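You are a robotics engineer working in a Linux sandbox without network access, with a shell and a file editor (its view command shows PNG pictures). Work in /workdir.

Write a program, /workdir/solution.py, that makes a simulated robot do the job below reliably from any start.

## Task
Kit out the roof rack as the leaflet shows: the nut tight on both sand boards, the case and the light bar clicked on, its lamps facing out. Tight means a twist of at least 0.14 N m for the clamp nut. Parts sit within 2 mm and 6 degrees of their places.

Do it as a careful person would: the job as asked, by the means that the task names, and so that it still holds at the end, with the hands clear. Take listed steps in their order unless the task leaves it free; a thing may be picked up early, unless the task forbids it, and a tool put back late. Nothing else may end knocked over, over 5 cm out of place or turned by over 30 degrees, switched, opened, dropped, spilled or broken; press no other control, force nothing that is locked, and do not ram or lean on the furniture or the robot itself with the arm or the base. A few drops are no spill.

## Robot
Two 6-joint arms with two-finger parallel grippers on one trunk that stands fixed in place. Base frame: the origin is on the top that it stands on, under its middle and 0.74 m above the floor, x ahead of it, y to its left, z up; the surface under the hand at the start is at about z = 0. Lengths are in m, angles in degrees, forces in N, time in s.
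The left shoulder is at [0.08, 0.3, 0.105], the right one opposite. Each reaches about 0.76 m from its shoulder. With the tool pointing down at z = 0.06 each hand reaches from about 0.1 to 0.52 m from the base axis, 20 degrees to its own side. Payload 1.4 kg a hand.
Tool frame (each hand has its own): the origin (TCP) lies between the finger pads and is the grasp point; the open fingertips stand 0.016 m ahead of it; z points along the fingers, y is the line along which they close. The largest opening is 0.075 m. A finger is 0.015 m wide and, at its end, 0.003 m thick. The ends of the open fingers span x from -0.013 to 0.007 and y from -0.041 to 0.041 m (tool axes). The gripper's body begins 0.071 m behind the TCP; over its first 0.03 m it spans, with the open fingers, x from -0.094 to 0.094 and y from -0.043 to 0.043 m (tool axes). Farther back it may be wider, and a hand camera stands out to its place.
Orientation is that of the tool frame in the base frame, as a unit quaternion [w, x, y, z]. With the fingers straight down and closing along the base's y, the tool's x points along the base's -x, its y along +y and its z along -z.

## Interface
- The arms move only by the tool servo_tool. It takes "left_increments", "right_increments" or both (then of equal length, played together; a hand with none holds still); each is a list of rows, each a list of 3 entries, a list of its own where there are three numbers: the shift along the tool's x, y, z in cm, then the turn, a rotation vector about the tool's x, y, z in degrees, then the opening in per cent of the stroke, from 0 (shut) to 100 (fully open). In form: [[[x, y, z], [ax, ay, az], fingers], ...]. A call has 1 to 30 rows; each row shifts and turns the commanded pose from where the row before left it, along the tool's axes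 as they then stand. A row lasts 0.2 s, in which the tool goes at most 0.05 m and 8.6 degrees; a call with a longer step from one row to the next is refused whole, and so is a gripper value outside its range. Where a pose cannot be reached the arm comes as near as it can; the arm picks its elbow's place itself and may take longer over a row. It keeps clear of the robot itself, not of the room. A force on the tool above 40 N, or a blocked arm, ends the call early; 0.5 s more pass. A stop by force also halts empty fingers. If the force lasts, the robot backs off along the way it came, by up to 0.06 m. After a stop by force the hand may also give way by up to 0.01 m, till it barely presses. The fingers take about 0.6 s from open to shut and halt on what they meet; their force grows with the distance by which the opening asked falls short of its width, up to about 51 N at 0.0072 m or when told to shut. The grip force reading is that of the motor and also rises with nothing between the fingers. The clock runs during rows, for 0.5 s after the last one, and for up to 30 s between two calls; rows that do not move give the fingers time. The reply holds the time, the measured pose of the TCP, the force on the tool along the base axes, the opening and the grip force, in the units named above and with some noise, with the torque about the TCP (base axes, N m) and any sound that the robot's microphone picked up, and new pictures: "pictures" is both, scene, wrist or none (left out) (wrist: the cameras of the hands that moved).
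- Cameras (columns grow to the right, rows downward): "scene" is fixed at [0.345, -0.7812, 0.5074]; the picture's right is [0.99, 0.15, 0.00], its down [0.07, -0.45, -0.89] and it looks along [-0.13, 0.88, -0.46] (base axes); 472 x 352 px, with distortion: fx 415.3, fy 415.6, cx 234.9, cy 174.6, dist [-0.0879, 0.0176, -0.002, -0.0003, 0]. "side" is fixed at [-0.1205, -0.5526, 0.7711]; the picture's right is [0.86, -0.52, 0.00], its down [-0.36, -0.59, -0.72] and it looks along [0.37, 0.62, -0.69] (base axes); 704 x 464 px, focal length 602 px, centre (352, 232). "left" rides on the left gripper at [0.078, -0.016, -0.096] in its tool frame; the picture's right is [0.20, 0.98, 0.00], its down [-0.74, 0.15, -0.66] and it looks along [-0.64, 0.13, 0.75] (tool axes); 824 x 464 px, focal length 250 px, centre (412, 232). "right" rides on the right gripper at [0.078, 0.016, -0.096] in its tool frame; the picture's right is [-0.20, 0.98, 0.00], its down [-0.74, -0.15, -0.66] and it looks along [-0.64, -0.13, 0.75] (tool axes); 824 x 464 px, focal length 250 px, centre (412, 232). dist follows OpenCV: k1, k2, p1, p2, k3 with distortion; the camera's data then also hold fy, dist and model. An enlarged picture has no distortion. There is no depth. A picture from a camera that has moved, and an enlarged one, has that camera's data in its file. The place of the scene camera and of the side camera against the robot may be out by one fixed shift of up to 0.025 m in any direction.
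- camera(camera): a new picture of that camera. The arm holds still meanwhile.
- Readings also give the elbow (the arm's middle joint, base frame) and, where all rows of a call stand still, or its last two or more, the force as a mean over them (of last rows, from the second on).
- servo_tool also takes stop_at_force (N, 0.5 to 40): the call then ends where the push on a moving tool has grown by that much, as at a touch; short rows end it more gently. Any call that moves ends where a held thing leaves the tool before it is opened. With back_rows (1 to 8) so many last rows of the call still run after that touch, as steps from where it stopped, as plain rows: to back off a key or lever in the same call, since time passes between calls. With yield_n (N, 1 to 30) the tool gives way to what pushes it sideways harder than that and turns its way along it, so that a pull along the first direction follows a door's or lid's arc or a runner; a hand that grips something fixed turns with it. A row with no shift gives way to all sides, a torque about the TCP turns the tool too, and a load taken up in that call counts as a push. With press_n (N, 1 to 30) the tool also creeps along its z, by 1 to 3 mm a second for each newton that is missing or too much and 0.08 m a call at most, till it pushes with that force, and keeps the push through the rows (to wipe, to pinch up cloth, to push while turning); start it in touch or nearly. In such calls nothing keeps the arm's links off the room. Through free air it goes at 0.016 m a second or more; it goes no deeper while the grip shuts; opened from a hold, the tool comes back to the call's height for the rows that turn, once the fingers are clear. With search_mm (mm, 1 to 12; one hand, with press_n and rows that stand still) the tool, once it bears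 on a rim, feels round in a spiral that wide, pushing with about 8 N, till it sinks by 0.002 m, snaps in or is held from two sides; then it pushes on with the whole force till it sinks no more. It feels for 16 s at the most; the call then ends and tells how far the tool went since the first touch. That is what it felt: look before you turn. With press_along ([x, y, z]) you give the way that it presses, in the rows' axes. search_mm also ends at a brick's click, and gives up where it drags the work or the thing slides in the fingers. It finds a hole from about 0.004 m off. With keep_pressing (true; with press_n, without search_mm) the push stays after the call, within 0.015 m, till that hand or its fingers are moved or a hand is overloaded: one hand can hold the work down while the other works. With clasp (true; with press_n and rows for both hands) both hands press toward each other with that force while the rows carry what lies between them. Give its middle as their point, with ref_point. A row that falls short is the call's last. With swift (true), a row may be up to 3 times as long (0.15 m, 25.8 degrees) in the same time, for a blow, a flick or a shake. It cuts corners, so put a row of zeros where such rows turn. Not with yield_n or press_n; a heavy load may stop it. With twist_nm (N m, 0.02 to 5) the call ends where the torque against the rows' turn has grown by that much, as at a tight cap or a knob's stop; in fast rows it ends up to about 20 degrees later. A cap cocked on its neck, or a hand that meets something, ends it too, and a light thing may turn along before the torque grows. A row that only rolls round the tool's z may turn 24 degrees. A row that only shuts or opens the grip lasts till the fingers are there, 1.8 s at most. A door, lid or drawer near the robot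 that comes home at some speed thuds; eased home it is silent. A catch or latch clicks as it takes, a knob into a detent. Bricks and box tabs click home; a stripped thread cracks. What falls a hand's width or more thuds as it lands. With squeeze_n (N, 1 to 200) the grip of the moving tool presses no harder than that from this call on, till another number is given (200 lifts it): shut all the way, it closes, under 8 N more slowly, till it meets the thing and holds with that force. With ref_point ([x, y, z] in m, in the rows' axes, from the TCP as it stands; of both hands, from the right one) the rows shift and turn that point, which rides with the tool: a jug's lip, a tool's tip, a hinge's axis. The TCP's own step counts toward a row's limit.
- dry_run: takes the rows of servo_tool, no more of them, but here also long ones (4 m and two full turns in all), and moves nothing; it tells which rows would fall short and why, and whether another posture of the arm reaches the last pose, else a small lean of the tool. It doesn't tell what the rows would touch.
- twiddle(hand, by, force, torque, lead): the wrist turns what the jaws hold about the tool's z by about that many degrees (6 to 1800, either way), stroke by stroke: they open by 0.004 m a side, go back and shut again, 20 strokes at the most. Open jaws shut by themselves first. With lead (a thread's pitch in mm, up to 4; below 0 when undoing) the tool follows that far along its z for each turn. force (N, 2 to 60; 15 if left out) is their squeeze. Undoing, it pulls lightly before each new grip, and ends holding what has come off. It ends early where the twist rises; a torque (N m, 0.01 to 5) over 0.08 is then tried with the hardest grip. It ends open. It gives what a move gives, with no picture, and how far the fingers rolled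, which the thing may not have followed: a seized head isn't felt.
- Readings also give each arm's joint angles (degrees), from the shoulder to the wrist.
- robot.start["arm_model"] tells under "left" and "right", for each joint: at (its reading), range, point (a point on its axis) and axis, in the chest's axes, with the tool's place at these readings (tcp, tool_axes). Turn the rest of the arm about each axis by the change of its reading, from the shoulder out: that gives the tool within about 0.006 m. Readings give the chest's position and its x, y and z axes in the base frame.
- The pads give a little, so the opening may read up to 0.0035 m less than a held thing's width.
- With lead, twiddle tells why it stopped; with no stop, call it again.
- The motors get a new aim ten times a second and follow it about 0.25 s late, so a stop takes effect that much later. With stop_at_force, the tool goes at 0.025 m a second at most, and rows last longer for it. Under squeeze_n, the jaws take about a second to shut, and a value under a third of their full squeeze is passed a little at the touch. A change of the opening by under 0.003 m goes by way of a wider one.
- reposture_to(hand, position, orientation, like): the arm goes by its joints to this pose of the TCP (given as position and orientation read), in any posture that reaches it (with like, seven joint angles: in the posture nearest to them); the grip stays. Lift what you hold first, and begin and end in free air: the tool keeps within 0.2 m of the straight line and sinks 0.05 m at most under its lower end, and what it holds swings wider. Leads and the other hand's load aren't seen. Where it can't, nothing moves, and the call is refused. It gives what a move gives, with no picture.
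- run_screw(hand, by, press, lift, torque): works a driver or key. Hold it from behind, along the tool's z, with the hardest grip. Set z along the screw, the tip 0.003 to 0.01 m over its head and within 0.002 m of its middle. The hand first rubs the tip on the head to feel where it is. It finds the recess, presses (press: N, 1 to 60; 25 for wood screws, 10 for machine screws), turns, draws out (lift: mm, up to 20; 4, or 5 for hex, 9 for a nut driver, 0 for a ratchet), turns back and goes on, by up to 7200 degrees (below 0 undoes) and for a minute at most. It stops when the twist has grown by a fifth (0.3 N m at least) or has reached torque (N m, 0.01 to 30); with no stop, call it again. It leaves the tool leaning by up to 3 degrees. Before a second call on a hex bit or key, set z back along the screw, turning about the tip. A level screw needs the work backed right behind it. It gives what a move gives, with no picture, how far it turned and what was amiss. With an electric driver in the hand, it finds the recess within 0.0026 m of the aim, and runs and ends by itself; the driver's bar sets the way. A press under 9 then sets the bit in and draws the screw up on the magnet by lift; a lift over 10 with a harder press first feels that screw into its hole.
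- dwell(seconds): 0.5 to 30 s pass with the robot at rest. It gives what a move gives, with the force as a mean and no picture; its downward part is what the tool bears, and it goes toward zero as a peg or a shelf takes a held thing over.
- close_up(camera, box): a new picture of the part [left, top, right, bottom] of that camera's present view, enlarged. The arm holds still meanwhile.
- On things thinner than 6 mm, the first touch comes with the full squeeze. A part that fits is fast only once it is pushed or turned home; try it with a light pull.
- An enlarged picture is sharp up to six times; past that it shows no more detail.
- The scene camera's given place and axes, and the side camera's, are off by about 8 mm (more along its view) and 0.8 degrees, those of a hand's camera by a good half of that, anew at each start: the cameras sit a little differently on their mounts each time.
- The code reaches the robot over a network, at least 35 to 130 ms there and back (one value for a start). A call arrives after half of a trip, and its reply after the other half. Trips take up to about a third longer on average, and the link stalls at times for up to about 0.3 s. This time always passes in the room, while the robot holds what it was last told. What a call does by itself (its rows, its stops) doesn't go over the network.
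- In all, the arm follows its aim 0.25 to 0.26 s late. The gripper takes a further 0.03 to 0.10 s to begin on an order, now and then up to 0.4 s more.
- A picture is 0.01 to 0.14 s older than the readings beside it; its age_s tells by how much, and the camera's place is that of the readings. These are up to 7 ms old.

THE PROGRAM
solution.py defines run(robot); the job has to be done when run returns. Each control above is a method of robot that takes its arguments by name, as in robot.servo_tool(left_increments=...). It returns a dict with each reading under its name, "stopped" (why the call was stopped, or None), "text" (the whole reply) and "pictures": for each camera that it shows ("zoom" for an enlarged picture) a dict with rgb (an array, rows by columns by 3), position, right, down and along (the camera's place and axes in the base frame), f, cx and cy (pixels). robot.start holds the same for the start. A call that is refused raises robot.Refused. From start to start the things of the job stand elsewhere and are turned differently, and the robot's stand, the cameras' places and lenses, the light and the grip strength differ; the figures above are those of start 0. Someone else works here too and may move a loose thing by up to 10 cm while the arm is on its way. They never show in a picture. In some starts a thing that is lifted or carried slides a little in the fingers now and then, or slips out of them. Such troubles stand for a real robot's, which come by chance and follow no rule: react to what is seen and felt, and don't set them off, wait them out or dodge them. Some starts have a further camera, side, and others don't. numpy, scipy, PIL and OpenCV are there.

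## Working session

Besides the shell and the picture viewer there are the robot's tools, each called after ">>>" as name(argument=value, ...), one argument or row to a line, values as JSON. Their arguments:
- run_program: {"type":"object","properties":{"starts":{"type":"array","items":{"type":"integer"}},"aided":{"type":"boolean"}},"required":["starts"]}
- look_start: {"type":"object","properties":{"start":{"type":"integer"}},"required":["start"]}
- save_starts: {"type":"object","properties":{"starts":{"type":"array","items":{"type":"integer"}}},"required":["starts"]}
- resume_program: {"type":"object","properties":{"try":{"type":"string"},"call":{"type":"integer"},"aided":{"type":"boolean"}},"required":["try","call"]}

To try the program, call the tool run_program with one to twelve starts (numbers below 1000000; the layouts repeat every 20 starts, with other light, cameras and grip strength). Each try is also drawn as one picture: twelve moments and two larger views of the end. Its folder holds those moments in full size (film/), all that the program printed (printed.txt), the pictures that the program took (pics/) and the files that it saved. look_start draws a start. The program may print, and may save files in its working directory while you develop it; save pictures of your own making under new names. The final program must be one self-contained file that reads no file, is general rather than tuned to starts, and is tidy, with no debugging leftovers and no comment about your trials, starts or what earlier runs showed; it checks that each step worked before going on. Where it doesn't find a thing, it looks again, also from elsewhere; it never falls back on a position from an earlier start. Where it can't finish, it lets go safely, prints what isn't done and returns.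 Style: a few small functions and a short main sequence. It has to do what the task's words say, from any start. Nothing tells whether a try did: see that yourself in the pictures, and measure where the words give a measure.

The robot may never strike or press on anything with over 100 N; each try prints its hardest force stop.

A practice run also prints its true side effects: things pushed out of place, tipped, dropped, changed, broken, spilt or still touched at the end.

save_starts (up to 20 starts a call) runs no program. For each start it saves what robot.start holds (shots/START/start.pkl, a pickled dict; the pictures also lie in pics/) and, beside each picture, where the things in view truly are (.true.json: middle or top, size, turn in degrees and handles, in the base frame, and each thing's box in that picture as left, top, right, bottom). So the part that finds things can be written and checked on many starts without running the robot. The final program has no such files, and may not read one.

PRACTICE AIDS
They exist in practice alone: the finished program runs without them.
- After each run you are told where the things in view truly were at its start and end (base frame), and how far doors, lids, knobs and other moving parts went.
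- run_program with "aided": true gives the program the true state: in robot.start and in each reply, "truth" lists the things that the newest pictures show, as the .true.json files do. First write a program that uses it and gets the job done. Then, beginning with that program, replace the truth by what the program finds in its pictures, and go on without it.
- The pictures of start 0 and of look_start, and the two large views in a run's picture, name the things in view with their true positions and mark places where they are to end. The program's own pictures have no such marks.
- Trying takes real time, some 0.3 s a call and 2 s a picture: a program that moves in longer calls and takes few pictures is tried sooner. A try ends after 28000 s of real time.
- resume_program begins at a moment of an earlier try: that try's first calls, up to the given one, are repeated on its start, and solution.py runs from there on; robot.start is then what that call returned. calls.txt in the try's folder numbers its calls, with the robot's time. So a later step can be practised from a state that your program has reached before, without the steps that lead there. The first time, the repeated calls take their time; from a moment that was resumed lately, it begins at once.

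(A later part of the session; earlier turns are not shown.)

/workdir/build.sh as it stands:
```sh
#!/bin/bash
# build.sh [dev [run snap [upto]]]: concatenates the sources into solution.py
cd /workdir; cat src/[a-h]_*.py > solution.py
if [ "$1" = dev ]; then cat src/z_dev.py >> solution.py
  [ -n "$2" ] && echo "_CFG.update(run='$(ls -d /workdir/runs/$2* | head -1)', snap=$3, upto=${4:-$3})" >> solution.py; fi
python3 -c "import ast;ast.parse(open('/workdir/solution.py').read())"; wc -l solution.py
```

```bash
cd /workdir; cat src/f_plan.py src/c_models.py
```

```text
# ---------------------------------------------------------------- planning

CARRY, TIP = 135, 15.7
PARK = -50, 280, 200, 0, 15
GAPS = 22, 18, 14, 10
Plan = namedtuple("Plan", "score arm grasp width goal")
GIVES = sorted(product(range(-24, 25, 6), range(0, 13, 2)), key=lambda give: abs(give[0] + 1) + 2 * give[1])


def clearance(things, tool, opening, held=None):
    """How near the hand and its load come to the things."""
    points = [fingers(round(opening)).skin, WRIST.skin] + ([apply(held.pose, held.part.shape.skin)] if held else [])
    points = apply(tool, np.vstack(points))
    table = (points[:, 2] + 5 - np.linalg.norm(points - tool[:3, 3], axis=1) / 10).min()
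    return min(table, *(shape.distance(apply(inv(T), points)) for shape, T in things))


def widest(things, tool, width):
    """The opening of the fingers round a part of this width, as wide as the things near by allow."""
    openings = [min(width + extra, STROKE) for extra in GAPS]
    return next((opening for opening in openings if clearance(things, tool, opening) > 3), openings[-1])


def ascent(arm, T):
    """Stations from a pose up to the carrying height, leaning and drawing in or out where the arm must."""
    stations, given, radial = [], np.zeros(2), upright(*T[:3, 3], arm.bearing(T))
    for rise in np.arange(0, max(CARRY - T[2, 3], 0) + 15, 20):
        for shift, lean in given + GIVES:
            joints = arm.solve(radial @ pose((shift, 0, rise), (0, -lean, 0)) @ inv(radial) @ T, .3)
            if joints is not None and (arm.room(joints) > 10 or not rise):
                stations.append(joints)
                given = np.array([shift, lean])
                break
    return stations


def travel(scene, arm, T):
    """Takes the tool up, over everything and down to a pose, with the other arm out of the way."""
    for other in scene.arms:
        if other is not arm and apart(other.tool, other.polar(*PARK)) > 40:
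            cross(scene, other, other.polar(*PARK))
    cross(scene, arm, T)


def cross(scene, arm, T):
    up, down, things = ascent(arm, arm.tool) or [arm.joints], ascent(arm, T)[::-1], scene.things()
    if not down:
        raise Trouble("a pose is out of reach")
    ends = [(arm.bearing(E) * arm.inward, wrap(yaw_of(E @ DOWN) - arm.bearing(E)) * arm.inward) for E in (arm.tool, T)]
    detours = [[]] + [[arm.solve(arm.polar(bearing, radius, z, np.clip(roll, -105, 105), 12)) for bearing, roll in ends]
                      for radius, z in ((300, 170), (240, 190), (170, 190))]
    routes = [[up[-1], *detour, down[0]] for detour in detours if all(joints is not None for joints in detour)]
    margins = [min(22, *(min(clearance(things, arm.pose_at(joints), arm.width, arm.held), arm.room(joints) + 10)
                         for joints in arm.path(route[1:], 10, route[0]))) for route in routes]
    for _, route in sorted(zip(margins, routes), key=lambda pair: -pair[0]):
        if arm.passes(stations := up[1:] + route[1:] + down[1:]):
            return arm.move(stations)
    arm.bar(down[-1])
    raise Trouble(f"the {arm.side} arm has no free way")


def outlook(scene, arm, target, distance, rolls):
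    """A pose of the tool that points at a target from a distance, as upright as can be, with the earliest roll."""
    bearing, radius = arm.bearing(target) * arm.inward, np.linalg.norm(target[:2, 3] - arm.base)
    for lean, roll in product((0, 15, -15, 30, -30, 45), rolls):
        T = backed(arm.polar(bearing, radius, target[2, 3], roll, lean), distance)
        if arm.solve(T, 5) is not None and clearance(scene.things(), T, STROKE) > 15:
            return T
    return None


def ways_to_hold(arms, part):
    """The grips on a part at each lean of the hand; those that were used before score less."""
    leans = sorted({side * lean for side in (1, -1) for lean in part.leans})
    for rank, (yaws, width, height) in enumerate(part.grips):
        rolled = np.degrees(np.arctan2(*part.pose[2, 1::-1])) if len(yaws) > 2 and tilt_of(part.pose) > 7 else 0
        for arm, yaw, lean in product(arms, yaws, leans):
            pads = upright(0, 0, height + 5 + 4 * abs(np.sin(np.radians(lean))), yaw + rolled) @ pose(turn=(0, lean, 0))
            grasp = backed(pads @ DOWN, TIP - (5 if abs(lean) < 40 else 4 if abs(lean) == 90 else 1.5))
            used = sum(plan.arm is arm and off(plan.grasp, grasp)[2] < 5 for plan in part.used)
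            yield Plan(-rank - 3 * used, arm, grasp, width, None)


def rated(scene, part, plans, at, setting):
    """The plans whose hand can take a part from a pose or set it there; the best keep far from things and limits."""
    things, kept = scene.things(part.shape), []
    for plan in plans:
        T = at @ plan.grasp
        if tilt_of(T @ DOWN) > 52:
            continue
        ends = T, raised(T, 32) if setting else backed(T, part.over)
        stations = list(takewhile(lambda joints: joints is not None, map(plan.arm.solve, ends)))
        if len(stations) == 2 and (clear := min(clearance(things, end, plan.width + 9) for end in ends)) > 1:
            clear = clear if setting else max(0, clearance(things, T, min(plan.width + GAPS[0], STROKE)))
            low_view = max(0, T[2, 3] + 60 - (T @ plan.arm.mount)[2, 3]) / (4 if setting else 10)
            strain = tilt_of(T @ DOWN) / 12 + (stations[0][5] / 100) ** 2 + low_view
            score = min(clear, 7) + min(18, *map(plan.arm.slack, stations)) / 3 - strain
            kept.append(plan._replace(score=plan.score + score, goal=at if setting else plan.goal))
    return kept


def best_of(plans):
    return max(plans, key=lambda plan: plan.score, default=Plan(-np.inf, *[None] * 4))


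def plan_move(scene, part, goals):
    """The best way to take a part to one of the goals, or else to a bare spot from which it can be taken there.

    A toppled part is first stood up on a bare spot; failing that, it is laid down where that can be done."""
    ways, at = list(ways_to_hold(scene.arms, part)), levelled(part.pose)
    picks, toppled = rated(scene, part, ways, at, False), tilt_of(at) > 30
    best = best_of(plan for goal in goals if not toppled for plan in rated(scene, part, picks, goal, True))
    if best.score > 12 or not picks:
        return best
    stops = [(np.eye(4), [plan for goal in goals for plan in rated(scene, part, ways, goal, True)], 6)]
    if toppled:
        stops += [(part.shape.lying(twist(at)[3:]), [way for way in ways if tilt_of(way.grasp @ DOWN) < 50], 20)]
    for rest, onward, cost in stops:
        for tried, spot in enumerate(islice(scene.bare_spots(part, rest, at), 300)):
            if best.score > 22 - cost - tried / 10:
                break
            first = best_of(rated(scene, part, picks, spot, True))
            if first.score - cost > best.score:
                second = best_of(rated(scene, part, onward, spot, False))
                best = best_of([best, first._replace(score=min(first.score, second.score) - cost)])
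    return best


# ------------------------------------------------------- the robot's shapes


@cache
def fingers(width):
    shape = Shape()
    for side in (1, -1):
        rings = [[(x, side * (width / 2 + y), z) for x, y in ((6, inner), (6, outer), (back, thin), (back, inner))]
                 for z, back, inner, outer, thin in ((15.7, -6, 0, 2.8, 2), (-10.2, -28.7, .75, 7.4, 3),
                                                     (-71, -84.3, 4.8, 32.9, 6))]
        shape.solid(rings[:2], DARK).solid(rings[1:], DARK)
    shape.rows = shape.rows[shape.rows[:, 2] > -40]
    return shape.box(100, 100, -130, -71, x=-25)


WRIST = (Shape().box(110, 92, -101, -68, x=-39).box(10, 92, -70, -56, x=-89).post(165, -240, -135, x=-44, n=12)
         .solid([rect(30, 60, -92, 77), rect(44, 60, -120, 82)]))
TRUNK = (Shape().post(100, 0, 40, n=12).post(76, 0, 100, n=12).post(90, 0, 150, None, 60, 300, 12)
         .post(90, 0, 150, None, 60, -300, 12).solid([circle(50, 90, n=8), circle(56, 500, -150, n=8)]))

# -------------------------------------------------------- the job's shapes
# The rack's frame: on the table under the stud, with y towards the light bar and x across the deck.

DECK = 30
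WELLS = (24.2, 42.2, -8, -114), (24.2, 42.2, 36, -114), (39.2, 51.2, 78, -56)
RING = 90, -118
PEGS = (77.8, 3.2), (77.8, 47.3), (0, 91.8), (84.2, 91.8)


def rack_shape(slats):
    shape = Shape(2.5)
    for w, l, x, y in WELLS:
        shape.patch(rect(w, l, 39.6, x, y), LIGHT).patch(rect(w - 6.2, l - 6.2, 38, x, y), DARK)
        shape.box(w, l, DECK, 37.5, x=x, y=y)
    shape.patch(circle(21.4, 41.5, *RING), LIGHT).patch(circle(14.7, 39.9, *RING), DARK)
    shape.post(21.5, DECK, 38, None, *RING, 8)
    for y, top, spot in ((-38, 48, 2.6), (0, 57, 4.1), (38, 48, 2.6)):
        shape.patch(rect(23.8, 11.9, 34, 0, y), LIGHT).box(25, 13, DECK, 33.9, y=y)
        shape.patch(circle(spot, top, 0, y, 8), LIGHT).post(7, 34, top - 1, y=y, n=8)
    for x, y in PEGS:
        shape.patch(circle(3.2, 33.8, x, y, 8), LIGHT)
    for x, y in product((-34.1, 118), (-156.2, 116.2)):
        shape.patch(circle(6.8, 10.3, x, y, 12), BLUE)
    shape.spacing = 8
    for x in 42 + 11.39 * np.arange(-6, 7) if slats else ():
        for side in (1, -1):
            ends = np.array([(x + 1.22 * side, y, 29.4) for y in (-135, 95)])
            shape.edge(*ends, (0, 0, 1), (side, 0, 0), DARK)
    shape.spacing = 4
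    shape.box(163.6, 254, 25.7, 28.5, DARK, x=42, y=-19.3).box(175.3, 288.2, .4, 8.3, YELLOW, x=41.9, y=-20)
    shape.box(150, 240, 8, 26, x=42, y=-20).box(162, 5, 38, 43, x=42, y=-143.5)
    return shape.box(5, 215, 38, 43, x=-36.5, y=-38).box(5, 215, 38, 43, x=120.5, y=-38)


def board_shape():
    shape = Shape().box(112, 32, .6, 5.6, RED, .5)
    for x in (-38, 0, 38):
        shape.patch(circle(7, 5.55, x, 0, 12), DARK)
    return shape


def nut_shape():
    shape = Shape(1.5).solid([circle(19.55, .6), circle(19.55, 11.2)], ANY)
    return shape.patch(circle(18.8, 12), ANY).patch(circle(8.7, 12, n=16), ANY)


def bar_shape():
    """Its glossy ends mirror the table, so its length is taken from its top and its stripe."""
    shape = Shape(3).box(127.6, 15.5, 0, 20.2, DARK)
    shape.patch(rect(128, 15, 20.2), DARK).patch(rect(122.2, 5.25, 20.9, 0, 5.7), YELLOW)
    y, z, along, owner = shape.rows[:, [1, 2, 3, 16]].T
    lengthwise = (np.abs(along) > .9) & ((owner == 0) & ((y < 0) | (z < 1)) | (z > 20.5))
    ends = shape.rows[(np.abs(along) < .1) & (owner < 0)]
    shape.rows = np.vstack([shape.rows[lengthwise], ends, ends[ends[:, 2] > 20.5].repeat(4, 0)])
    return shape.box(122, 2, 6, 17, y=8)


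def case_shape():
    shape = Shape().box(70.1, 44.1, 0, 22, YELLOW, .8).box(71.9, 45.8, 22, 30.5, YELLOW, 2.7)
    for x, y in product((-20, 20), (-23, 23)):
        shape.patch(panel(6, 15.4, 27.6, x, y), DARK, (0, np.sign(y), 0))
    return shape


def cool_box_shape():
    shape = Shape(1.5).box(43.7, 31.3, .2, 27, BLUE, 1.8).box(45, 33, 25.4, 32.3, LIGHT, 2)
    for x, y in product((-11, 11), (-16.7, 16.7)):
        shape.patch(panel(5.9, 20.1, 28.4, x, y), DARK, (0, np.sign(y), 0))
    return shape


def can_shape(tone):
    side = (-15.75, 1.4), (15.75, 1.4), (15.75, 33.3), (7.15, 38.7), (-15.75, 38.7)
    shape = Shape(1.5).solid([[(x, y, z) for x, z in side] for y in (-6.9, 6.9)], tone, 1.4)
    cap = [apply(pose((14.9, 0, 40.9), (0, 33, 0)), circle(6.8, z, n=16)) for z in (-4.7, 0)]
    return shape.box(22, 15, 39, 47.5, x=-5).solid(cap, DARK)


def extinguisher_shape():
    shape = Shape(1.5).solid([circle(d, z) for d, z in ((13, 0), (14, .7), (14, 30.1), (12.2, 34), (6, 36.5))], RED)
    shape.rows = shape.rows[np.abs(shape.rows[:, 2] - 20) > 7.5]
    shape.hoop(14, 14.2, 1, RED).hoop(14, 25.9, -1, RED).post(5.6, 35, 41.5, n=8)
    return shape.box(9.7, 2.2, 43.2, 44.6, DARK, x=2)


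def leaflet_shape():
    face = np.array([(0, -210, 1), (0, 210, 1), (134, 210, 265), (134, -210, 265)])
    shape = Shape(8).solid([rect(190, 416, 0, 97), rect(2, 416, 260, 135)])
    return shape.patch(face, LIGHT, unit(np.array([-265, 0, 134])))


RACK_ROUGH, RACK, LEAFLET = rack_shape(False), rack_shape(True), leaflet_shape()
UNDER_BOARD = Shape().box(136, 64, -14, 0)


class Part:
    """A part of the kit. In its own frame it stands on z = 0 with its length along x.

    place: its pose on the rack; turns: the yaws at which it looks the same; entry: how far above its place it
    meets its mount; grips: the ways to hold it, the best first, as yaws of the hand, width and height of the fingertips;
    squeeze: the force to hold it with; thread: how far above its place it rests before it is screwed down."""

    def __init__(self, name, shape, tones, place, turns, entry, grips, squeeze=30, clicks=False, thread=0):
        self.name, self.shape, self.tones, self.place, self.turns = name, shape, tones, upright(*place), turns
        self.entry, self.grips, self.squeeze, self.clicks, self.thread = entry, grips, squeeze, clicks, thread
        self.size, self.over = np.ptp(shape.bounds, axis=0), shape.bounds[1, 2] - grips[0][2] + 7
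        self.doubts = (0,) if len(turns) > 1 else (0, 180) if self.size[0] > 25 else range(0, 360, 15)
        self.stands = [np.eye(4)]
        self.sides = [shape.lying((turn, 0, 0)) for turn in (90, -90) if self.size[2] > .9 * self.size[1]]
        self.pose, self.done, self.fallen = None, False, False
        self.mistaken, self.used, self.looks, self.searches = [], [], 0, 0

    @property
    def places(self):
        return [self.place @ upright(0, 0, 0, turn) for turn in self.turns]

    @property
    def rests(self):
        """The ways in which it may lie: once it may have fallen, also on its sides."""
        return self.stands + self.sides if self.fallen else self.stands

    @property
    def leans(self):
        """The angles at which the hand may lean against its z."""
        steep = (60, 75, 90, 105, 120) if tilt_of(self.pose) > 30 else ()
        return 0, 12, 22, 30, 34, 38, 43, 46, *steep


def kit():
    """The parts in the leaflet's order."""
    any_way, sides, ends = range(0, 360, 30), (0, 180), (90, 270)
    can_grips = [(sides, 16.6, 20), (ends, 34.3, 20), (ends, 34.3, 28)]
    boards = [Part(f"{nth} sand board", board_shape(), [RED], (0, 0, z, 90), (0, 180), 57 - z, [(sides, 31.7, 1.5)])
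              for nth, z in (("first", 34), ("second", 40))]
    for board in boards:
        board.stands.insert(0, upright(0, 0, 14))
    return boards + [
        Part("clamp nut", nut_shape(), [], (0, 0, 46, 0), any_way, 11,
             [(any_way, 19.5, 3)], thread=5.5),
        Part("light bar", bar_shape(), [YELLOW, DARK], (42.1, 91.9, DECK, 0), (0,), 5, [(sides, 16, 9)], clicks=True),
        Part("cargo case", case_shape(), [YELLOW], (77.8, 25.2, DECK, 90), (0, 180), 5, [(sides, 45.8, 13)], 14, True),
        Part("cool box", cool_box_shape(), [BLUE, LIGHT], (78, -56, DECK, 90), (0, 180), 10,
             [(sides, 33, 16), (ends, 45, 16)], 14),
        Part("green jerry can", can_shape(GREEN), [GREEN], (36, -114, DECK, 90), (0,), 10, can_grips, 20),
        Part("red jerry can", can_shape(RED), [RED], (-8, -114, DECK, 90), (0,), 10, can_grips, 20),
        Part("extinguisher", extinguisher_shape(), [RED], (*RING, DECK, -90), (0,), 12,
             [(any_way, 14, 18)], 20)]
```

```bash
cd /workdir; cat src/a_geom.py src/b_vision.py; cat src/z_dev.py
```

```text
from collections import namedtuple
from functools import cache, cached_property
from itertools import islice, product, takewhile

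import cv2
import numpy as np
from scipy.optimize import least_squares
from scipy.spatial.transform import Rotation

# Lengths are in mm and angles in degrees. A pose is a 4 x 4 matrix.

# ---------------------------------------------------------------- geometry


def pose(shift=(0, 0, 0), turn=(0, 0, 0)):
    T = np.eye(4)
    T[:3, :3], T[:3, 3] = cv2.Rodrigues(np.radians(turn))[0], shift
    return T


def rigid(axes, metres):
    T = np.eye(4)
    T[:3, :3], T[:3, 3] = Rotation.from_matrix(axes).as_matrix(), np.multiply(metres, 1000)
    return T


def upright(x, y, z=0, yaw=0):
    return pose((x, y, z), (0, 0, yaw))


def twist(T):
    """The shift and the turn of a pose, as six numbers."""
    return np.r_[T[:3, 3], np.degrees(Rotation.from_matrix(T[:3, :3]).as_rotvec())]


def inv(T):
    return np.linalg.inv(T)


def apply(T, points):
    return np.asarray(points, float) @ T[:3, :3].T + T[:3, 3]


def unit(v):
    return v / (np.linalg.norm(v, axis=-1, keepdims=True) + 1e-12)


def dot(a, b):
    return (a * b).sum(-1)


def yaw_of(T):
    return np.degrees(np.arctan2(T[1, 0], T[0, 0]))


def tilt_of(T):
    return np.degrees(np.arccos(np.clip(T[2, 2], -1, 1)))


def levelled(T):
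    """The pose with a slight tilt taken out, so that one of its axes is plumb."""
    axis = T[:3, np.abs(T[2, :3]).argmax()]
    turn = np.degrees(np.cross(axis * np.sign(axis[2]), (0, 0, 1)))
    return pose(T[:3, 3], turn) @ pose(-T[:3, 3]) @ T if np.linalg.norm(turn) < 7 else T


def apart(A, B):
    return np.linalg.norm(A[:2, 3] - B[:2, 3])


def off(T, goal):
    """How far a pose is from a goal: sideways, in height, and in its turn."""
    miss = twist(inv(goal) @ T)
    return np.array([np.hypot(*miss[:2]), abs(miss[2]), np.linalg.norm(miss[3:])])


def wrap(angle, period=360):
    return (angle + period / 2) % period - period / 2


def rect(w, l, z, x=0, y=0):
    return np.array([(x + i * w / 2, y + j * l / 2, z) for i, j in ((-1, -1), (1, -1), (1, 1), (-1, 1))])


def panel(w, low, high, x, y):
    return np.array([(x - w / 2, y, low), (x + w / 2, y, low), (x + w / 2, y, high), (x - w / 2, y, high)])


def circle(d, z, x=0, y=0, n=24):
    a = np.arange(n) * 2 * np.pi / n
    r = d / (1 + np.cos(np.pi / n))
    return np.c_[x + r * np.cos(a), y + r * np.sin(a), np.full(n, z)]


# ------------------------------------------------------------ shape models

# A tone tells how the logarithm of red, green and blue rises into a surface.
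LIGHT, DARK = (.4, .4, .4), (-.4, -.4, -.4)
RED, GREEN, BLUE, YELLOW = (1, -.5, -.5), (-1, 2, -1), (-1, 0, 1), (1, 1, -2)
ANY = (0, 0, 0)


class Shape:
    """Convex solids, which hide things, and points along the edges that a camera can find."""

    def __init__(self, spacing=2.0):
        self.spacing = spacing
        self.solids, self.rings, self.rows = [], [], np.zeros((0, 17))

    def edge(self, a, b, face, other, tone, radius=0, owner=-1):
        n = max(1, int(np.linalg.norm(b - a) / self.spacing + .37))
        points = a + np.outer((np.arange(n) + .5) / n, b - a)
        rest = np.r_[unit(b - a), face, other, tone, radius, owner]
        self.rows = np.vstack([self.rows, np.c_[points, np.tile(rest, (n, 1))]])

    def solid(self, rings, tone=None, radius=0):
        """A solid through a stack of rings, grown by a radius; with a tone, its outline is sought."""
        rings = np.array(rings, float)
        middle, after = rings.mean((0, 1)), np.roll(rings, -1, 1)
        sides = unit(np.cross(after[1:] - rings[:-1], rings[1:] - after[:-1]))
        sides *= np.sign(dot(sides, rings[1:] - middle))[..., None]
        caps = [unit(np.cross(r, np.roll(r, -1, 0)).sum(0)) for r in (rings[0], rings[-1])]
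        caps = [c * np.sign(c @ (r[0] - middle)) for c, r in zip(caps, (rings[0], rings[-1]))]
        bands = [np.broadcast_to(caps[0], sides[0].shape), *sides, np.broadcast_to(caps[1], sides[0].shape)]
        for i, j in np.ndindex(rings.shape[:2]) if tone else ():
            style = tone, radius, len(self.solids)
            self.edge(rings[i, j], after[i, j], bands[i][j], bands[i + 1][j], *style)
            if i:
                self.edge(rings[i - 1, j], rings[i, j], bands[i][j - 1], bands[i][j], *style)
        normals, corners = np.vstack([*sides, caps]), rings.reshape(-1, 3)
        self.solids.append((normals, (normals @ corners.T).max(1) + radius, tone))
        self.rings.append(rings + radius * np.sign(rings - middle))
        return self

    def box(self, w, l, low, high, tone=None, radius=0, x=0, y=0):
        w, l = w - 2 * radius, l - 2 * radius
        return self.solid([rect(w, l, low + radius, x, y), rect(w, l, high - radius, x, y)], tone, radius)

    def post(self, d, low, high, tone=None, x=0, y=0, n=24):
        return self.solid([circle(d, low, x, y, n), circle(d, high, x, y, n)], tone)

    def patch(self, ring, tone, face=(0, 0, 1)):
        """The border of a flat patch on a face."""
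        for a, b in zip(ring, np.roll(ring, -1, 0)):
            out = unit(np.cross(b - a, face))
            self.edge(a, b, face, out * np.sign(out @ (a - ring.mean(0))), tone)
        return self

    def hoop(self, d, z, way, tone):
        """The upper (way 1) or lower (way -1) border of a band round a post."""
        ring = circle(d, z)
        for a, b in zip(ring, np.roll(ring, -1, 0)):
            self.edge(a, b, unit((a + b) * (1, 1, 0)), (0, 0, way), tone)
        return self

    @cached_property
    def skin(self):
        """Points all over the sides of the solids."""
        points = []
        for rings in self.rings:
            step = max(6, np.ptp(rings) / 14)
            for low, high in zip(rings, rings[1:]):
                for ring in np.linspace(low, high, 2 + int(np.abs(high - low).max() / step)):
                    points += [np.linspace(a, b, 1 + int(np.abs(b - a).max() / step), endpoint=False)
                               for a, b in zip(ring, np.roll(ring, -1, 0))]
        return np.vstack(points)

    @cached_property
    def bounds(self):
        corners = np.vstack([rings.reshape(-1, 3) for rings in self.rings])
        return np.array([corners.min(0), corners.max(0)])

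    @cached_property
    def crate(self):
        """One solid round the whole shape."""
        return np.vstack([-np.eye(3), np.eye(3)]), np.r_[-self.bounds[0], self.bounds[1]], None

    def lying(self, turn):
        """The pose in which the shape lies on z = 0 after a turn, with its middle over the origin."""
        skin = apply(pose(turn=turn), self.skin)
        return pose(-np.r_[skin.mean(0)[:2], skin[:, 2].min()], turn)

    def distance(self, points, most=40):
        """How near the points come to the solids; below zero inside."""
        points = points[((points > self.bounds[0] - most) & (points < self.bounds[1] + most)).all(1)]
        return min((points @ normals.T - offsets).max(1).min(initial=most) for normals, offsets, _ in self.solids)


def entry(solid, eye, points, margin=0):
    """Where the rays from the eye enter a solid, as a share of the way to the points."""
    normals, offsets, _ = solid
    rate = normals @ (points - eye).T
    share = (offsets + margin - normals @ eye)[:, None] / np.where(rate == 0, 1e-9, rate)
    enter, leave = np.where(rate < 0, share, 0).max(0), np.where(rate < 0, np.inf, share).min(0)
    return np.where(enter < leave, enter, np.inf)


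# ------------------------------------------------------------------ vision

CELL = 2
TABLE_GRID = np.stack(np.broadcast_arrays(*np.ogrid[-130:680:CELL, -660:660:CELL], 15.), -1)
Fit = namedtuple("Fit", "pose share support seen")


class View:
    """A picture, the pose of its camera, and the shapes (with poses) that may hide things in it.

    In a lenient view an edge of the wrong tone counts too, though for less."""

    def __init__(self, picture, camera, screens=(), lenient=False):
        self.rgb = cv2.GaussianBlur(picture["rgb"].astype(np.float32), (0, 0), .6)
        self.log = np.log(self.rgb + 10)
        self.f, self.centre = float(picture["f"]), np.array([picture["cx"], picture["cy"]]) - .5
        self.size = np.array(self.rgb.shape[1::-1])
        self.camera, self.screens, self.lenient, self.slopes = camera, list(screens), lenient, {}

    def pixels(self, points):
        c = apply(inv(self.camera), points)
        return c[..., :2] / np.maximum(c[..., 2:], 1) * self.f + self.centre

    def shows(self, pixels, border=3):
        return ((pixels > border) & (pixels < self.size - 1 - border)).all(-1)

    def hidden(self, points, margin=1.5, tones=None):
        """Which points lie behind a screen or, if their tone is red, in front of a red one."""
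        hidden = np.zeros(len(points), bool)
        for shape, T in self.screens:
            eye, local = apply(inv(T), self.camera[:3, 3]), apply(inv(T), points)
            near = np.flatnonzero(np.isfinite(entry(shape.crate, eye, local, margin)))
            for solid in shape.solids if len(near) else ():
                hidden[near] |= entry(solid, eye, local[near], margin) < 1
                if tones is not None and solid[2] == RED:
                    hidden |= np.isfinite(entry(solid, eye, local)) & np.equal(tones, RED).all(-1)
        return hidden

    def tone_at(self, points, tone):
        return np.median(cv2.remap(self.log, np.float32([self.pixels(points)]), None, cv2.INTER_LINEAR) @ tone)

    def slope(self, tone, blur):
        """The way in which a tone rises across the blurred picture; a sharp rise counts little more than a clear one."""
        if (tone, blur) not in self.slopes:
            level = cv2.GaussianBlur(self.log @ np.float32(tone if any(tone) else LIGHT), (0, 0), blur)
            down, right = np.gradient(level * 2.5 * blur)
            self.slopes[tone, blur] = np.dstack([right, down]) / (np.hypot(right, down) + .2)[..., None]
        return self.slopes[tone, blur]

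    def from_above(self, grid=TABLE_GRID):
        """The picture laid out on a grid, and the cells that it shows well."""
        pixels, coarse = self.pixels(grid), grid[1::3, 1::3]
        shown = self.shows(pixels[1::3, 1::3], 6) & (unit(coarse - self.camera[:3, 3])[..., 2] < -.5)
        shown[shown] = ~self.hidden(coarse[shown], 4, RED)
        plan = cv2.remap(self.log, np.float32(pixels), None, cv2.INTER_LINEAR, borderMode=cv2.BORDER_REPLICATE)
        return plan, shown.repeat(3, 0).repeat(3, 1)


def blobs(plan, shown, tone, width, count):
    """The table's spots, narrower than the width, that stand out most in a tone: each as a pose along its length."""
    level, window = cv2.GaussianBlur(plan @ np.float32(tone), (0, 0), 1), np.ones((width // CELL | 1,) * 2)
    rise = np.where(shown, level - cv2.dilate(cv2.erode(np.where(shown, level, 99), window), window), 0)
    for _ in range(count):
        peak = rise.argmax()
        if rise.flat[peak] < .15:
            return
        labels = cv2.connectedComponents(np.uint8(rise > .6 * rise.flat[peak]))[1]
        blob = labels == labels.flat[peak]
        rise[cv2.dilate(np.uint8(blob), np.ones((9, 9))) > 0] = 0
        (x, y), sides, yaw = cv2.minAreaRect(np.float32(TABLE_GRID[blob][:, :2]))
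        yield upright(x, y, 0, yaw + 90 * (sides[1] > sides[0])), max(sides) + CELL


def rounds(plan, shown, radii, count):
    """The table's spots round which edges run at each of the radii."""
    slope = (np.dstack(np.gradient(plan.mean(2))) @ (1, 1j)) ** 2
    slope /= np.abs(slope) + .0015
    ray, level = np.indices((15, 15)).transpose(1, 2, 0) @ (CELL, CELL * 1j) - CELL * (7 + 7j), shown
    for radius in radii:
        band = np.exp(-.5 * (np.abs(ray) - radius) ** 2)
        ring = band / band.sum() * np.exp(2j * np.angle(ray))
        level = np.minimum(level, cv2.filter2D(slope.real, -1, ring.real) + cv2.filter2D(slope.imag, -1, ring.imag))
    for _ in range(count):
        x, y, _ = TABLE_GRID.reshape(-1, 3)[level.argmax()]
        level[np.hypot(TABLE_GRID[..., 0] - x, TABLE_GRID[..., 1] - y) < 15] = 0
        yield upright(x, y)


class Outline:
    """The points of a shape's edges that a view shows with the shape at pose T."""

    def __init__(self, view, shape, T):
        eye, rows = apply(inv(T), view.camera[:3, 3]), shape.rows
        front, other = (dot(rows[:, :3] - eye, rows[:, k:k + 3]) < 0 for k in (6, 9))
        index = np.flatnonzero(np.where(rows[:, 16] < 0, front, front != other))
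        point, along, face, other, tone, radius, owner = np.split(rows[index], [3, 6, 9, 12, 15, 16], 1)
        across = np.cross(along, unit(point - eye))
        out = unit(across) * np.sign(dot(across, other + face * (owner >= 0)))[:, None]
        point = point + radius * out
        probe = point + .5 * np.where(owner < 0, face, out)
        keep = np.ones(len(point), bool)
        for i, solid in enumerate(shape.solids):
            share = entry(solid, eye, probe)
            alike = (owner[:, 0] >= 0) & (solid[2] is None or (tone == solid[2]).all(1))
            keep &= (owner[:, 0] == i) | (share > 1) & ~(alike & np.isfinite(share))
        whole = keep.sum()
        keep &= view.shows(view.pixels(apply(T, point))) & ~view.hidden(apply(T, probe), tones=tone)
        self.view, self.index, self.tone, self.seen = view, index[keep], tone[keep], keep.sum() / max(whole, 1)
        self.point, self.out = apply(T, point[keep]), out[keep] @ T[:3, :3].T
        flat = self.out @ view.camera[:3, :2]
        self.pixel, self.normal = view.pixels(self.point), unit(flat)
        self.gain = view.f / apply(inv(view.camera), self.point)[:, 2] / np.linalg.norm(flat, axis=1)
        self.weight = np.linalg.norm(across[keep], axis=1) ** 2

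    def slopes(self, frame):
        """How far each point moves along its normal, in pixels, with shifts and turns in a frame."""
        point, out = apply(inv(frame), self.point), self.out @ frame[:3, :3]
        return self.gain[:, None] * np.c_[out, np.radians(np.cross(point, out))]

    def crossings(self, reach):
        """Along each point's normal: the offsets of the picture's edges, and how well each suits."""
        steps, side = np.arange(-reach - 2, reach + 3), self.normal[:, ::-1] * (1, -1)
        grid = self.pixel[:, None] + steps[:, None] * self.normal[:, None]
        rgb = np.mean([cv2.remap(self.view.rgb, np.float32(grid + k * side[:, None]), None, cv2.INTER_LINEAR,
                                 borderMode=cv2.BORDER_REPLICATE) for k in (-1.5, 0, 1.5)], 0)
        sharp = np.linalg.norm(rgb[:, 2:] - rgb[:, :-2], axis=2)
        before, here, after = sharp[:, :-2], sharp[:, 1:-1], sharp[:, 2:]
        rise = np.log(rgb[:, :-4] + 10) - np.log(rgb[:, 4:] + 10)
        step, contrast = dot(rise, self.tone[:, None]), np.abs(rise).mean(2) * 2
        step = np.where(self.tone.any(1)[:, None], np.maximum(step, np.minimum(contrast, .13 * self.view.lenient)), contrast)
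        suit = np.maximum(step - .04, 0) / (np.abs(step) + .2) * ((here >= before) & (here > after))
        return steps[2:-2] + np.clip((after - before) / (4 * here - 2 * before - 2 * after + 1e-6), -.5, .5), suit


def search(view, shape, T, spread, frame, tries=400):
    """Of many poses spread round T in a frame, the one whose outline best follows the blurred picture."""
    line = Outline(view, shape, T)
    if len(line.point) < 8:
        return T, 0
    few = np.arange(0, len(line.point), 1 + len(line.point) // 120)
    points, tones, normals, weights = apply(inv(frame), line.point[few]), line.tone[few], line.normal[few], line.weight[few]
    span = min(np.median(np.linalg.norm(line.slopes(frame) * spread, axis=1)) / 2.5, np.ptp(line.pixel) / 8)
    random, best, sight = np.random.default_rng(0), np.zeros((1, 6)), inv(view.camera) @ frame
    for shrink in (1, .4, .15):
        moves = np.vstack([best, best[random.integers(len(best), size=tries)]
                           + random.normal(size=(tries, 6)) * spread * shrink])
        turns = sight[:3, :3] @ Rotation.from_rotvec(np.radians(moves[:, 3:])).as_matrix()
        x, y, z = np.float32(turns.swapaxes(0, 1) @ points.T + apply(sight, moves[:, :3]).T[..., None])
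        u, v = (c * (view.f / np.maximum(z, 1)) + float(centre) for c, centre in zip((x, y), view.centre))
        blur, score = 2 ** round(np.log2(np.clip(span * shrink ** .6, 1, 8))), 0
        for tone in {tuple(t) for t in tones}:
            own = (tones == tone).all(1)
            slope = cv2.remap(view.slope(tone, blur), u[:, own], v[:, own], cv2.INTER_NEAREST)
            step = -slope[..., 0] * normals[own, 0] - slope[..., 1] * normals[own, 1]
            score = score + (step if any(tone) else np.abs(step)) @ weights[own]
        score = score / weights.sum() - .004 * ((moves / spread) ** 2).sum(1)
        best = moves[np.argsort(-score)[:8]]
    return frame @ pose(best[0, :3], best[0, 3:]) @ inv(frame) @ T, score.max()


def refine(view, shape, T, prior, spread, frame, reaches=(8, 4, 2)):
    """Fits a pose to a view's edges, held to the prior by its spread in a frame.

    The fit tells the share of the seen outline that lies on fitting edges, how many points do, and how much is seen."""
    firmness = np.diag(1 / np.square(spread))
    for reach in reaches:
        line = Outline(view, shape, T)
        if len(line.point) < 8:
            return Fit(T, 0, 0, 0)
        J, (offsets, suit) = line.slopes(frame), line.crossings(reach + 1)
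        move, strayed, each = np.zeros(6), twist(inv(frame) @ T @ inv(prior) @ frame), np.arange(len(J))
        for width in reach * np.array([.8, .6, .45, .35, .3]):
            misses = offsets - (J @ move)[:, None]
            best = (suit * np.exp(-.5 * (misses / (width + .5)) ** 2)).argmax(1)
            miss, found = misses[each, best], suit[each, best]
            w = line.weight * found / (1 + (miss / width) ** 2) ** 2 / (1 + width ** 2)
            move += np.linalg.solve(J.T * w @ J + firmness, J.T @ (w * miss) - firmness @ (strayed + move))
        T = frame @ pose(move[:3], move[3:]) @ inv(frame) @ T
    support = line.weight @ ((np.abs(miss) < np.maximum(1.2, line.gain / 4)) & (found > .15))
    return Fit(T, support / line.weight.sum(), support, line.seen)


def match(view, shape, guesses, spread, frame=None, tries=1000, restarts=0):
    """The best fit of a shape near any of the guesses; the spread counts in a frame, or about the guess.

    While no fit is good, it starts again from scattered poses."""
    starts, random, spread = [], np.random.default_rng(0), np.array(spread)
    for guess in guesses:
        about = upright(*guess[:3, 3]) if frame is None else frame
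        starts.append((*search(view, shape, guess, spread, about, tries), guess, about))
    starts.sort(key=lambda start: -start[1])
    best = max((refine(view, shape, T, guess, spread, about) for T, _, guess, about in starts[:3]), key=evidence)
    for k in range(restarts):
        _, _, guess, about = starts[k % len(starts)]
        if k < len(starts):
            fit = refine(view, shape, guess, guess, spread, about, (4, 3, 2))
        elif best.share < max(.93 - k / 60, .76):
            T = about @ pose(*(random.normal(size=6) * spread * min(k / 20, 1.3)).reshape(2, 3)) @ inv(about) @ guess
            T = search(view, shape, T, spread / 4, about, 100)[0] if k % 2 else T
            fit = refine(view, shape, T, guess, spread, about, (12, 6, 3, 2))
        best = max(best, fit, key=evidence)
    return best


def evidence(fit):
    """The points on fitting edges less those that are not."""
    return fit.support * (2 - 1 / max(fit.share, .01))


# ======================= development only =======================
import pickle as _pickle, time as _time, traceback as _tb, os as _os, json as _json
np.set_printoptions(precision=1, suppress=True, linewidth=220)
_CFG = {}
_DEV = dict(n=0, k=0, t0=_time.time(), view=None)


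def _log(*a):
    with open('log.txt', 'a') as f:
        print(f"[{_DEV['n']}|{_time.time() - _DEV['t0']:.0f}s]", *a, file=f)


def _pack(r):
    r = dict(r)
    r['pictures'] = {k: {**p, 'rgb': cv2.imencode('.png', p['rgb'])[1]} for k, p in r.get('pictures', {}).items()}
    return r


def _unpack(r):
    r = dict(r)
    r['pictures'] = {k: {**p, 'rgb': cv2.imdecode(p['rgb'], 1)} for k, p in r.get('pictures', {}).items()}
    return r


def _read(path):
    out = []
    with open(path, 'rb') as f:
        try:
            while True: out.append(_pickle.load(f))
        except EOFError: return out


class _Done(BaseException): pass


class _Robot:
    def __init__(s, robot, replay=()):
        s.real, s.replay, s.f = robot, list(replay), open('log.pkl', 'wb')
        s.Refused = robot.Refused if robot else RuntimeError
        s.start = _unpack(s.replay.pop(0)[2]) if s.replay else robot.start
        _pickle.dump(('start', {'n': _DEV['n']}, _pack(s.start)), s.f)

    def __getattr__(s, name):
        def call(**kw):
            _DEV['n'] += 1
            if s.replay:
                nm, _, r = s.replay.pop(0)
                if nm != name: raise RuntimeError(f'replay diverged at {_DEV["n"]}: {nm} vs {name}')
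                r = _unpack(r)
            elif s.real is None: raise _Done()
            else: r = getattr(s.real, name)(**kw)
            _pickle.dump((name, kw, _pack(r)), s.f); s.f.flush()
            _DEV['reply'] = r
            for t in r.get('truth') or (): _DEV.setdefault('truth', {})[t['name'], round(t['centre'][0] * 25), round(t['centre'][1] * 25)] = _DEV['n'], t
            extra = {k: v for k, v in kw.items() if 'increments' not in k and k not in ('camera', 'box', 'press_along') and (k, v) != ('seconds', .5)}
            if extra or r.get('stopped') or 'heard' in r['text'] or 'reach' in r['text']:
                keep = [l for l in r['text'].split('\n') if not l.startswith(('left_', 'right_', 'chest', 'time:')) and 'joints allow' not in l]
                _log('   CALL', name, extra, 't', r.get('time'), [(r[h + '_position'], r[h + '_wrist_force'], r[h + '_torque'][2], r[h + '_joint angles'][-1]) for h in ('left', 'right') if h + '_increments' in kw and name != 'dry_run'], '| stopped:', r.get('stopped'), '|', ' / '.join(keep)[:700])
            return r
        return call


def _overlay(view, shape, T, tag):
    im = np.ascontiguousarray((255 * (view.rgb / 255.) ** .7).astype(np.uint8))
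    l = Outline(view, shape, T)
    if len(l.point):
        o, suit = l.crossings(2); ok = ((np.abs(o) < 1.2) & (suit > .15)).any(1)
        for p, good in zip(l.pixel, ok):
            cv2.circle(im, tuple(int(round(c)) for c in p * 16), 20, (0, 255, 0) if good else (255, 0, 255), -1, cv2.LINE_AA, 4)
    cv2.putText(im, f"{_DEV['n']} {tag}", (5, 22), 0, .7, (255, 255, 0), 2)
    cv2.imwrite(f"ov_{_DEV['n']:04d}_{tag}.jpg", im[..., ::-1])


def _trace(name, show):
    inner = globals()[name]
    def outer(*a, **k):
        try: r = inner(*a, **k)
        except Trouble as e:
            _log('  !', name, e); raise
        show(r, *a, **k)
        return r
    globals()[name] = outer


def _keep(r, view, shape, *a, **k):
    _DEV['last'] = (view, shape, r)


def _fit(tag):
    v, shape, f = _DEV['last']; _overlay(v, shape, f.pose, tag)
    return f'{tag} share {f.share:.2f} n {f.support:.0f} seen {f.seen:.2f}'


def _brief(T): return None if T is None else twist(T)


_trace('refine', _keep); _trace('match', _keep)
_trace('measure', lambda r, sc, arm, part, *a, **k: _log('  ', _fit('measure'), _brief(_DEV['last'][2].pose), r))
_trace('look_at_load', lambda r, sc, arm, *a: _log('  ', _fit('load'), 'tool in part', twist(inv(arm.held.pose) @ DOWN), 'w', round(arm.width, 1)))
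_trace('look_at_rack', lambda r, sc, arm, near: _sys._getframe(2).f_code.co_name == 'inspect' and _log('  ', _fit('rack')))
_trace('look_at_place', lambda r, sc, arm, place: _log('  ', _fit('rack'), twist(inv(sc.rack @ place) @ r), *(['LOAD AT', twist(inv(r) @ arm.tool @ arm.held.pose)] if arm.held else [])))
import sys as _sys
_trace('off', lambda r, T, goal: _sys._getframe(2).f_code.co_name in ('pick', 'align', 'sits') and _log('     off', twist(inv(goal) @ T)))
_trace('plan_move', lambda p, sc, part, goals: _log('PLAN', part.name, _brief(part.pose), round(p.score, 1), p.arm and (p.arm.side, twist(p.grasp @ DOWN), _brief(p.goal))))
_trace('survey', lambda r, sc: _log('SURVEY rack', _brief(sc.rack), 'sightings', [sum(s[0] is a for s in sc.sightings) for a in sc.arms], [a.offsets for a in sc.arms], [twist(T)[[0, 1, 5]] for T in sc.leaflets], *[f'\n     {p.name} {_brief(p.pose)}' for p in sc.parts]))
for _n in ('find', 'put_down', 'let_go', 'travel', 'pick', 'seat', 'sits', 'set_aside', 'inspect', 'tighten'):
    _trace(_n, lambda r, *a, _n=_n: _n in ('travel', 'let_go', 'find') or _log(' =', _n, getattr(r, 'side', r) if r is not None else ''))
_settle, _move = Arm.settle, Arm.move


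def _dev_move(arm, stations, stride=8, start=None):
    _move(arm, stations, stride, start)
    if stride < 5:
        aim = arm.pose_at(stations[-1])
        _log('       move', stride, 'miss', (arm.tool - aim)[:3, 3])


Arm.move = _dev_move
_run, _mount = run, mount


def mount(scene, part):
    state = dict(scene={k: v for k, v in vars(scene).items() if k not in ('arms', 'parts', 'sightings')},
                 sightings=[(a.side, j, T) for a, j, T in scene.sightings],
                 arms=[{k: getattr(a, k) for k in ('offsets', 'joints', 'width', 'opening', 'mount')} for a in scene.arms],
                 parts=[{k: getattr(p, k) for k in ('pose', 'done', 'mistaken', 'fallen', 'looks', 'searches')} for p in scene.parts])
    _pickle.dump(state, open(f"snap_{_DEV['n']}.pkl", 'wb'))
    _log('#### MOUNT', part.name)
    return _mount(scene, part)


def _restore(scene):
    state = _pickle.load(open(f"{_CFG['run']}/snap_{_CFG['snap']}.pkl", 'rb'))
    vars(scene).update(state['scene'])
    scene.sightings = [([a for a in scene.arms if a.side == h][0], j, T) for h, j, T in state['sightings']]
    for o, d in zip(scene.arms + scene.parts, state['arms'] + state['parts']): vars(o).update(d)


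def run(robot):
    replay = []
    if 'run' in _CFG:
        L = _read(_CFG['run'] + '/log.pkl'); first = L[0][1].get('n', 0); n = _DEV['n'] = _CFG.get('snap', 0)
        replay = L[:1] + L[1 + n - first:1 + _CFG.get('upto', n) - first]
        if n: globals()['survey'] = _restore
    try: _run(_Robot(robot, replay))
    except _Done: pass
    except Exception:
        _log(_tb.format_exc()); print(_tb.format_exc()[-600:])
    _log('END', _DEV.get('reply', {}).get('time'))
```

```bash
cd /workdir; ./build.sh dev
```

```text
1523 solution.py
```

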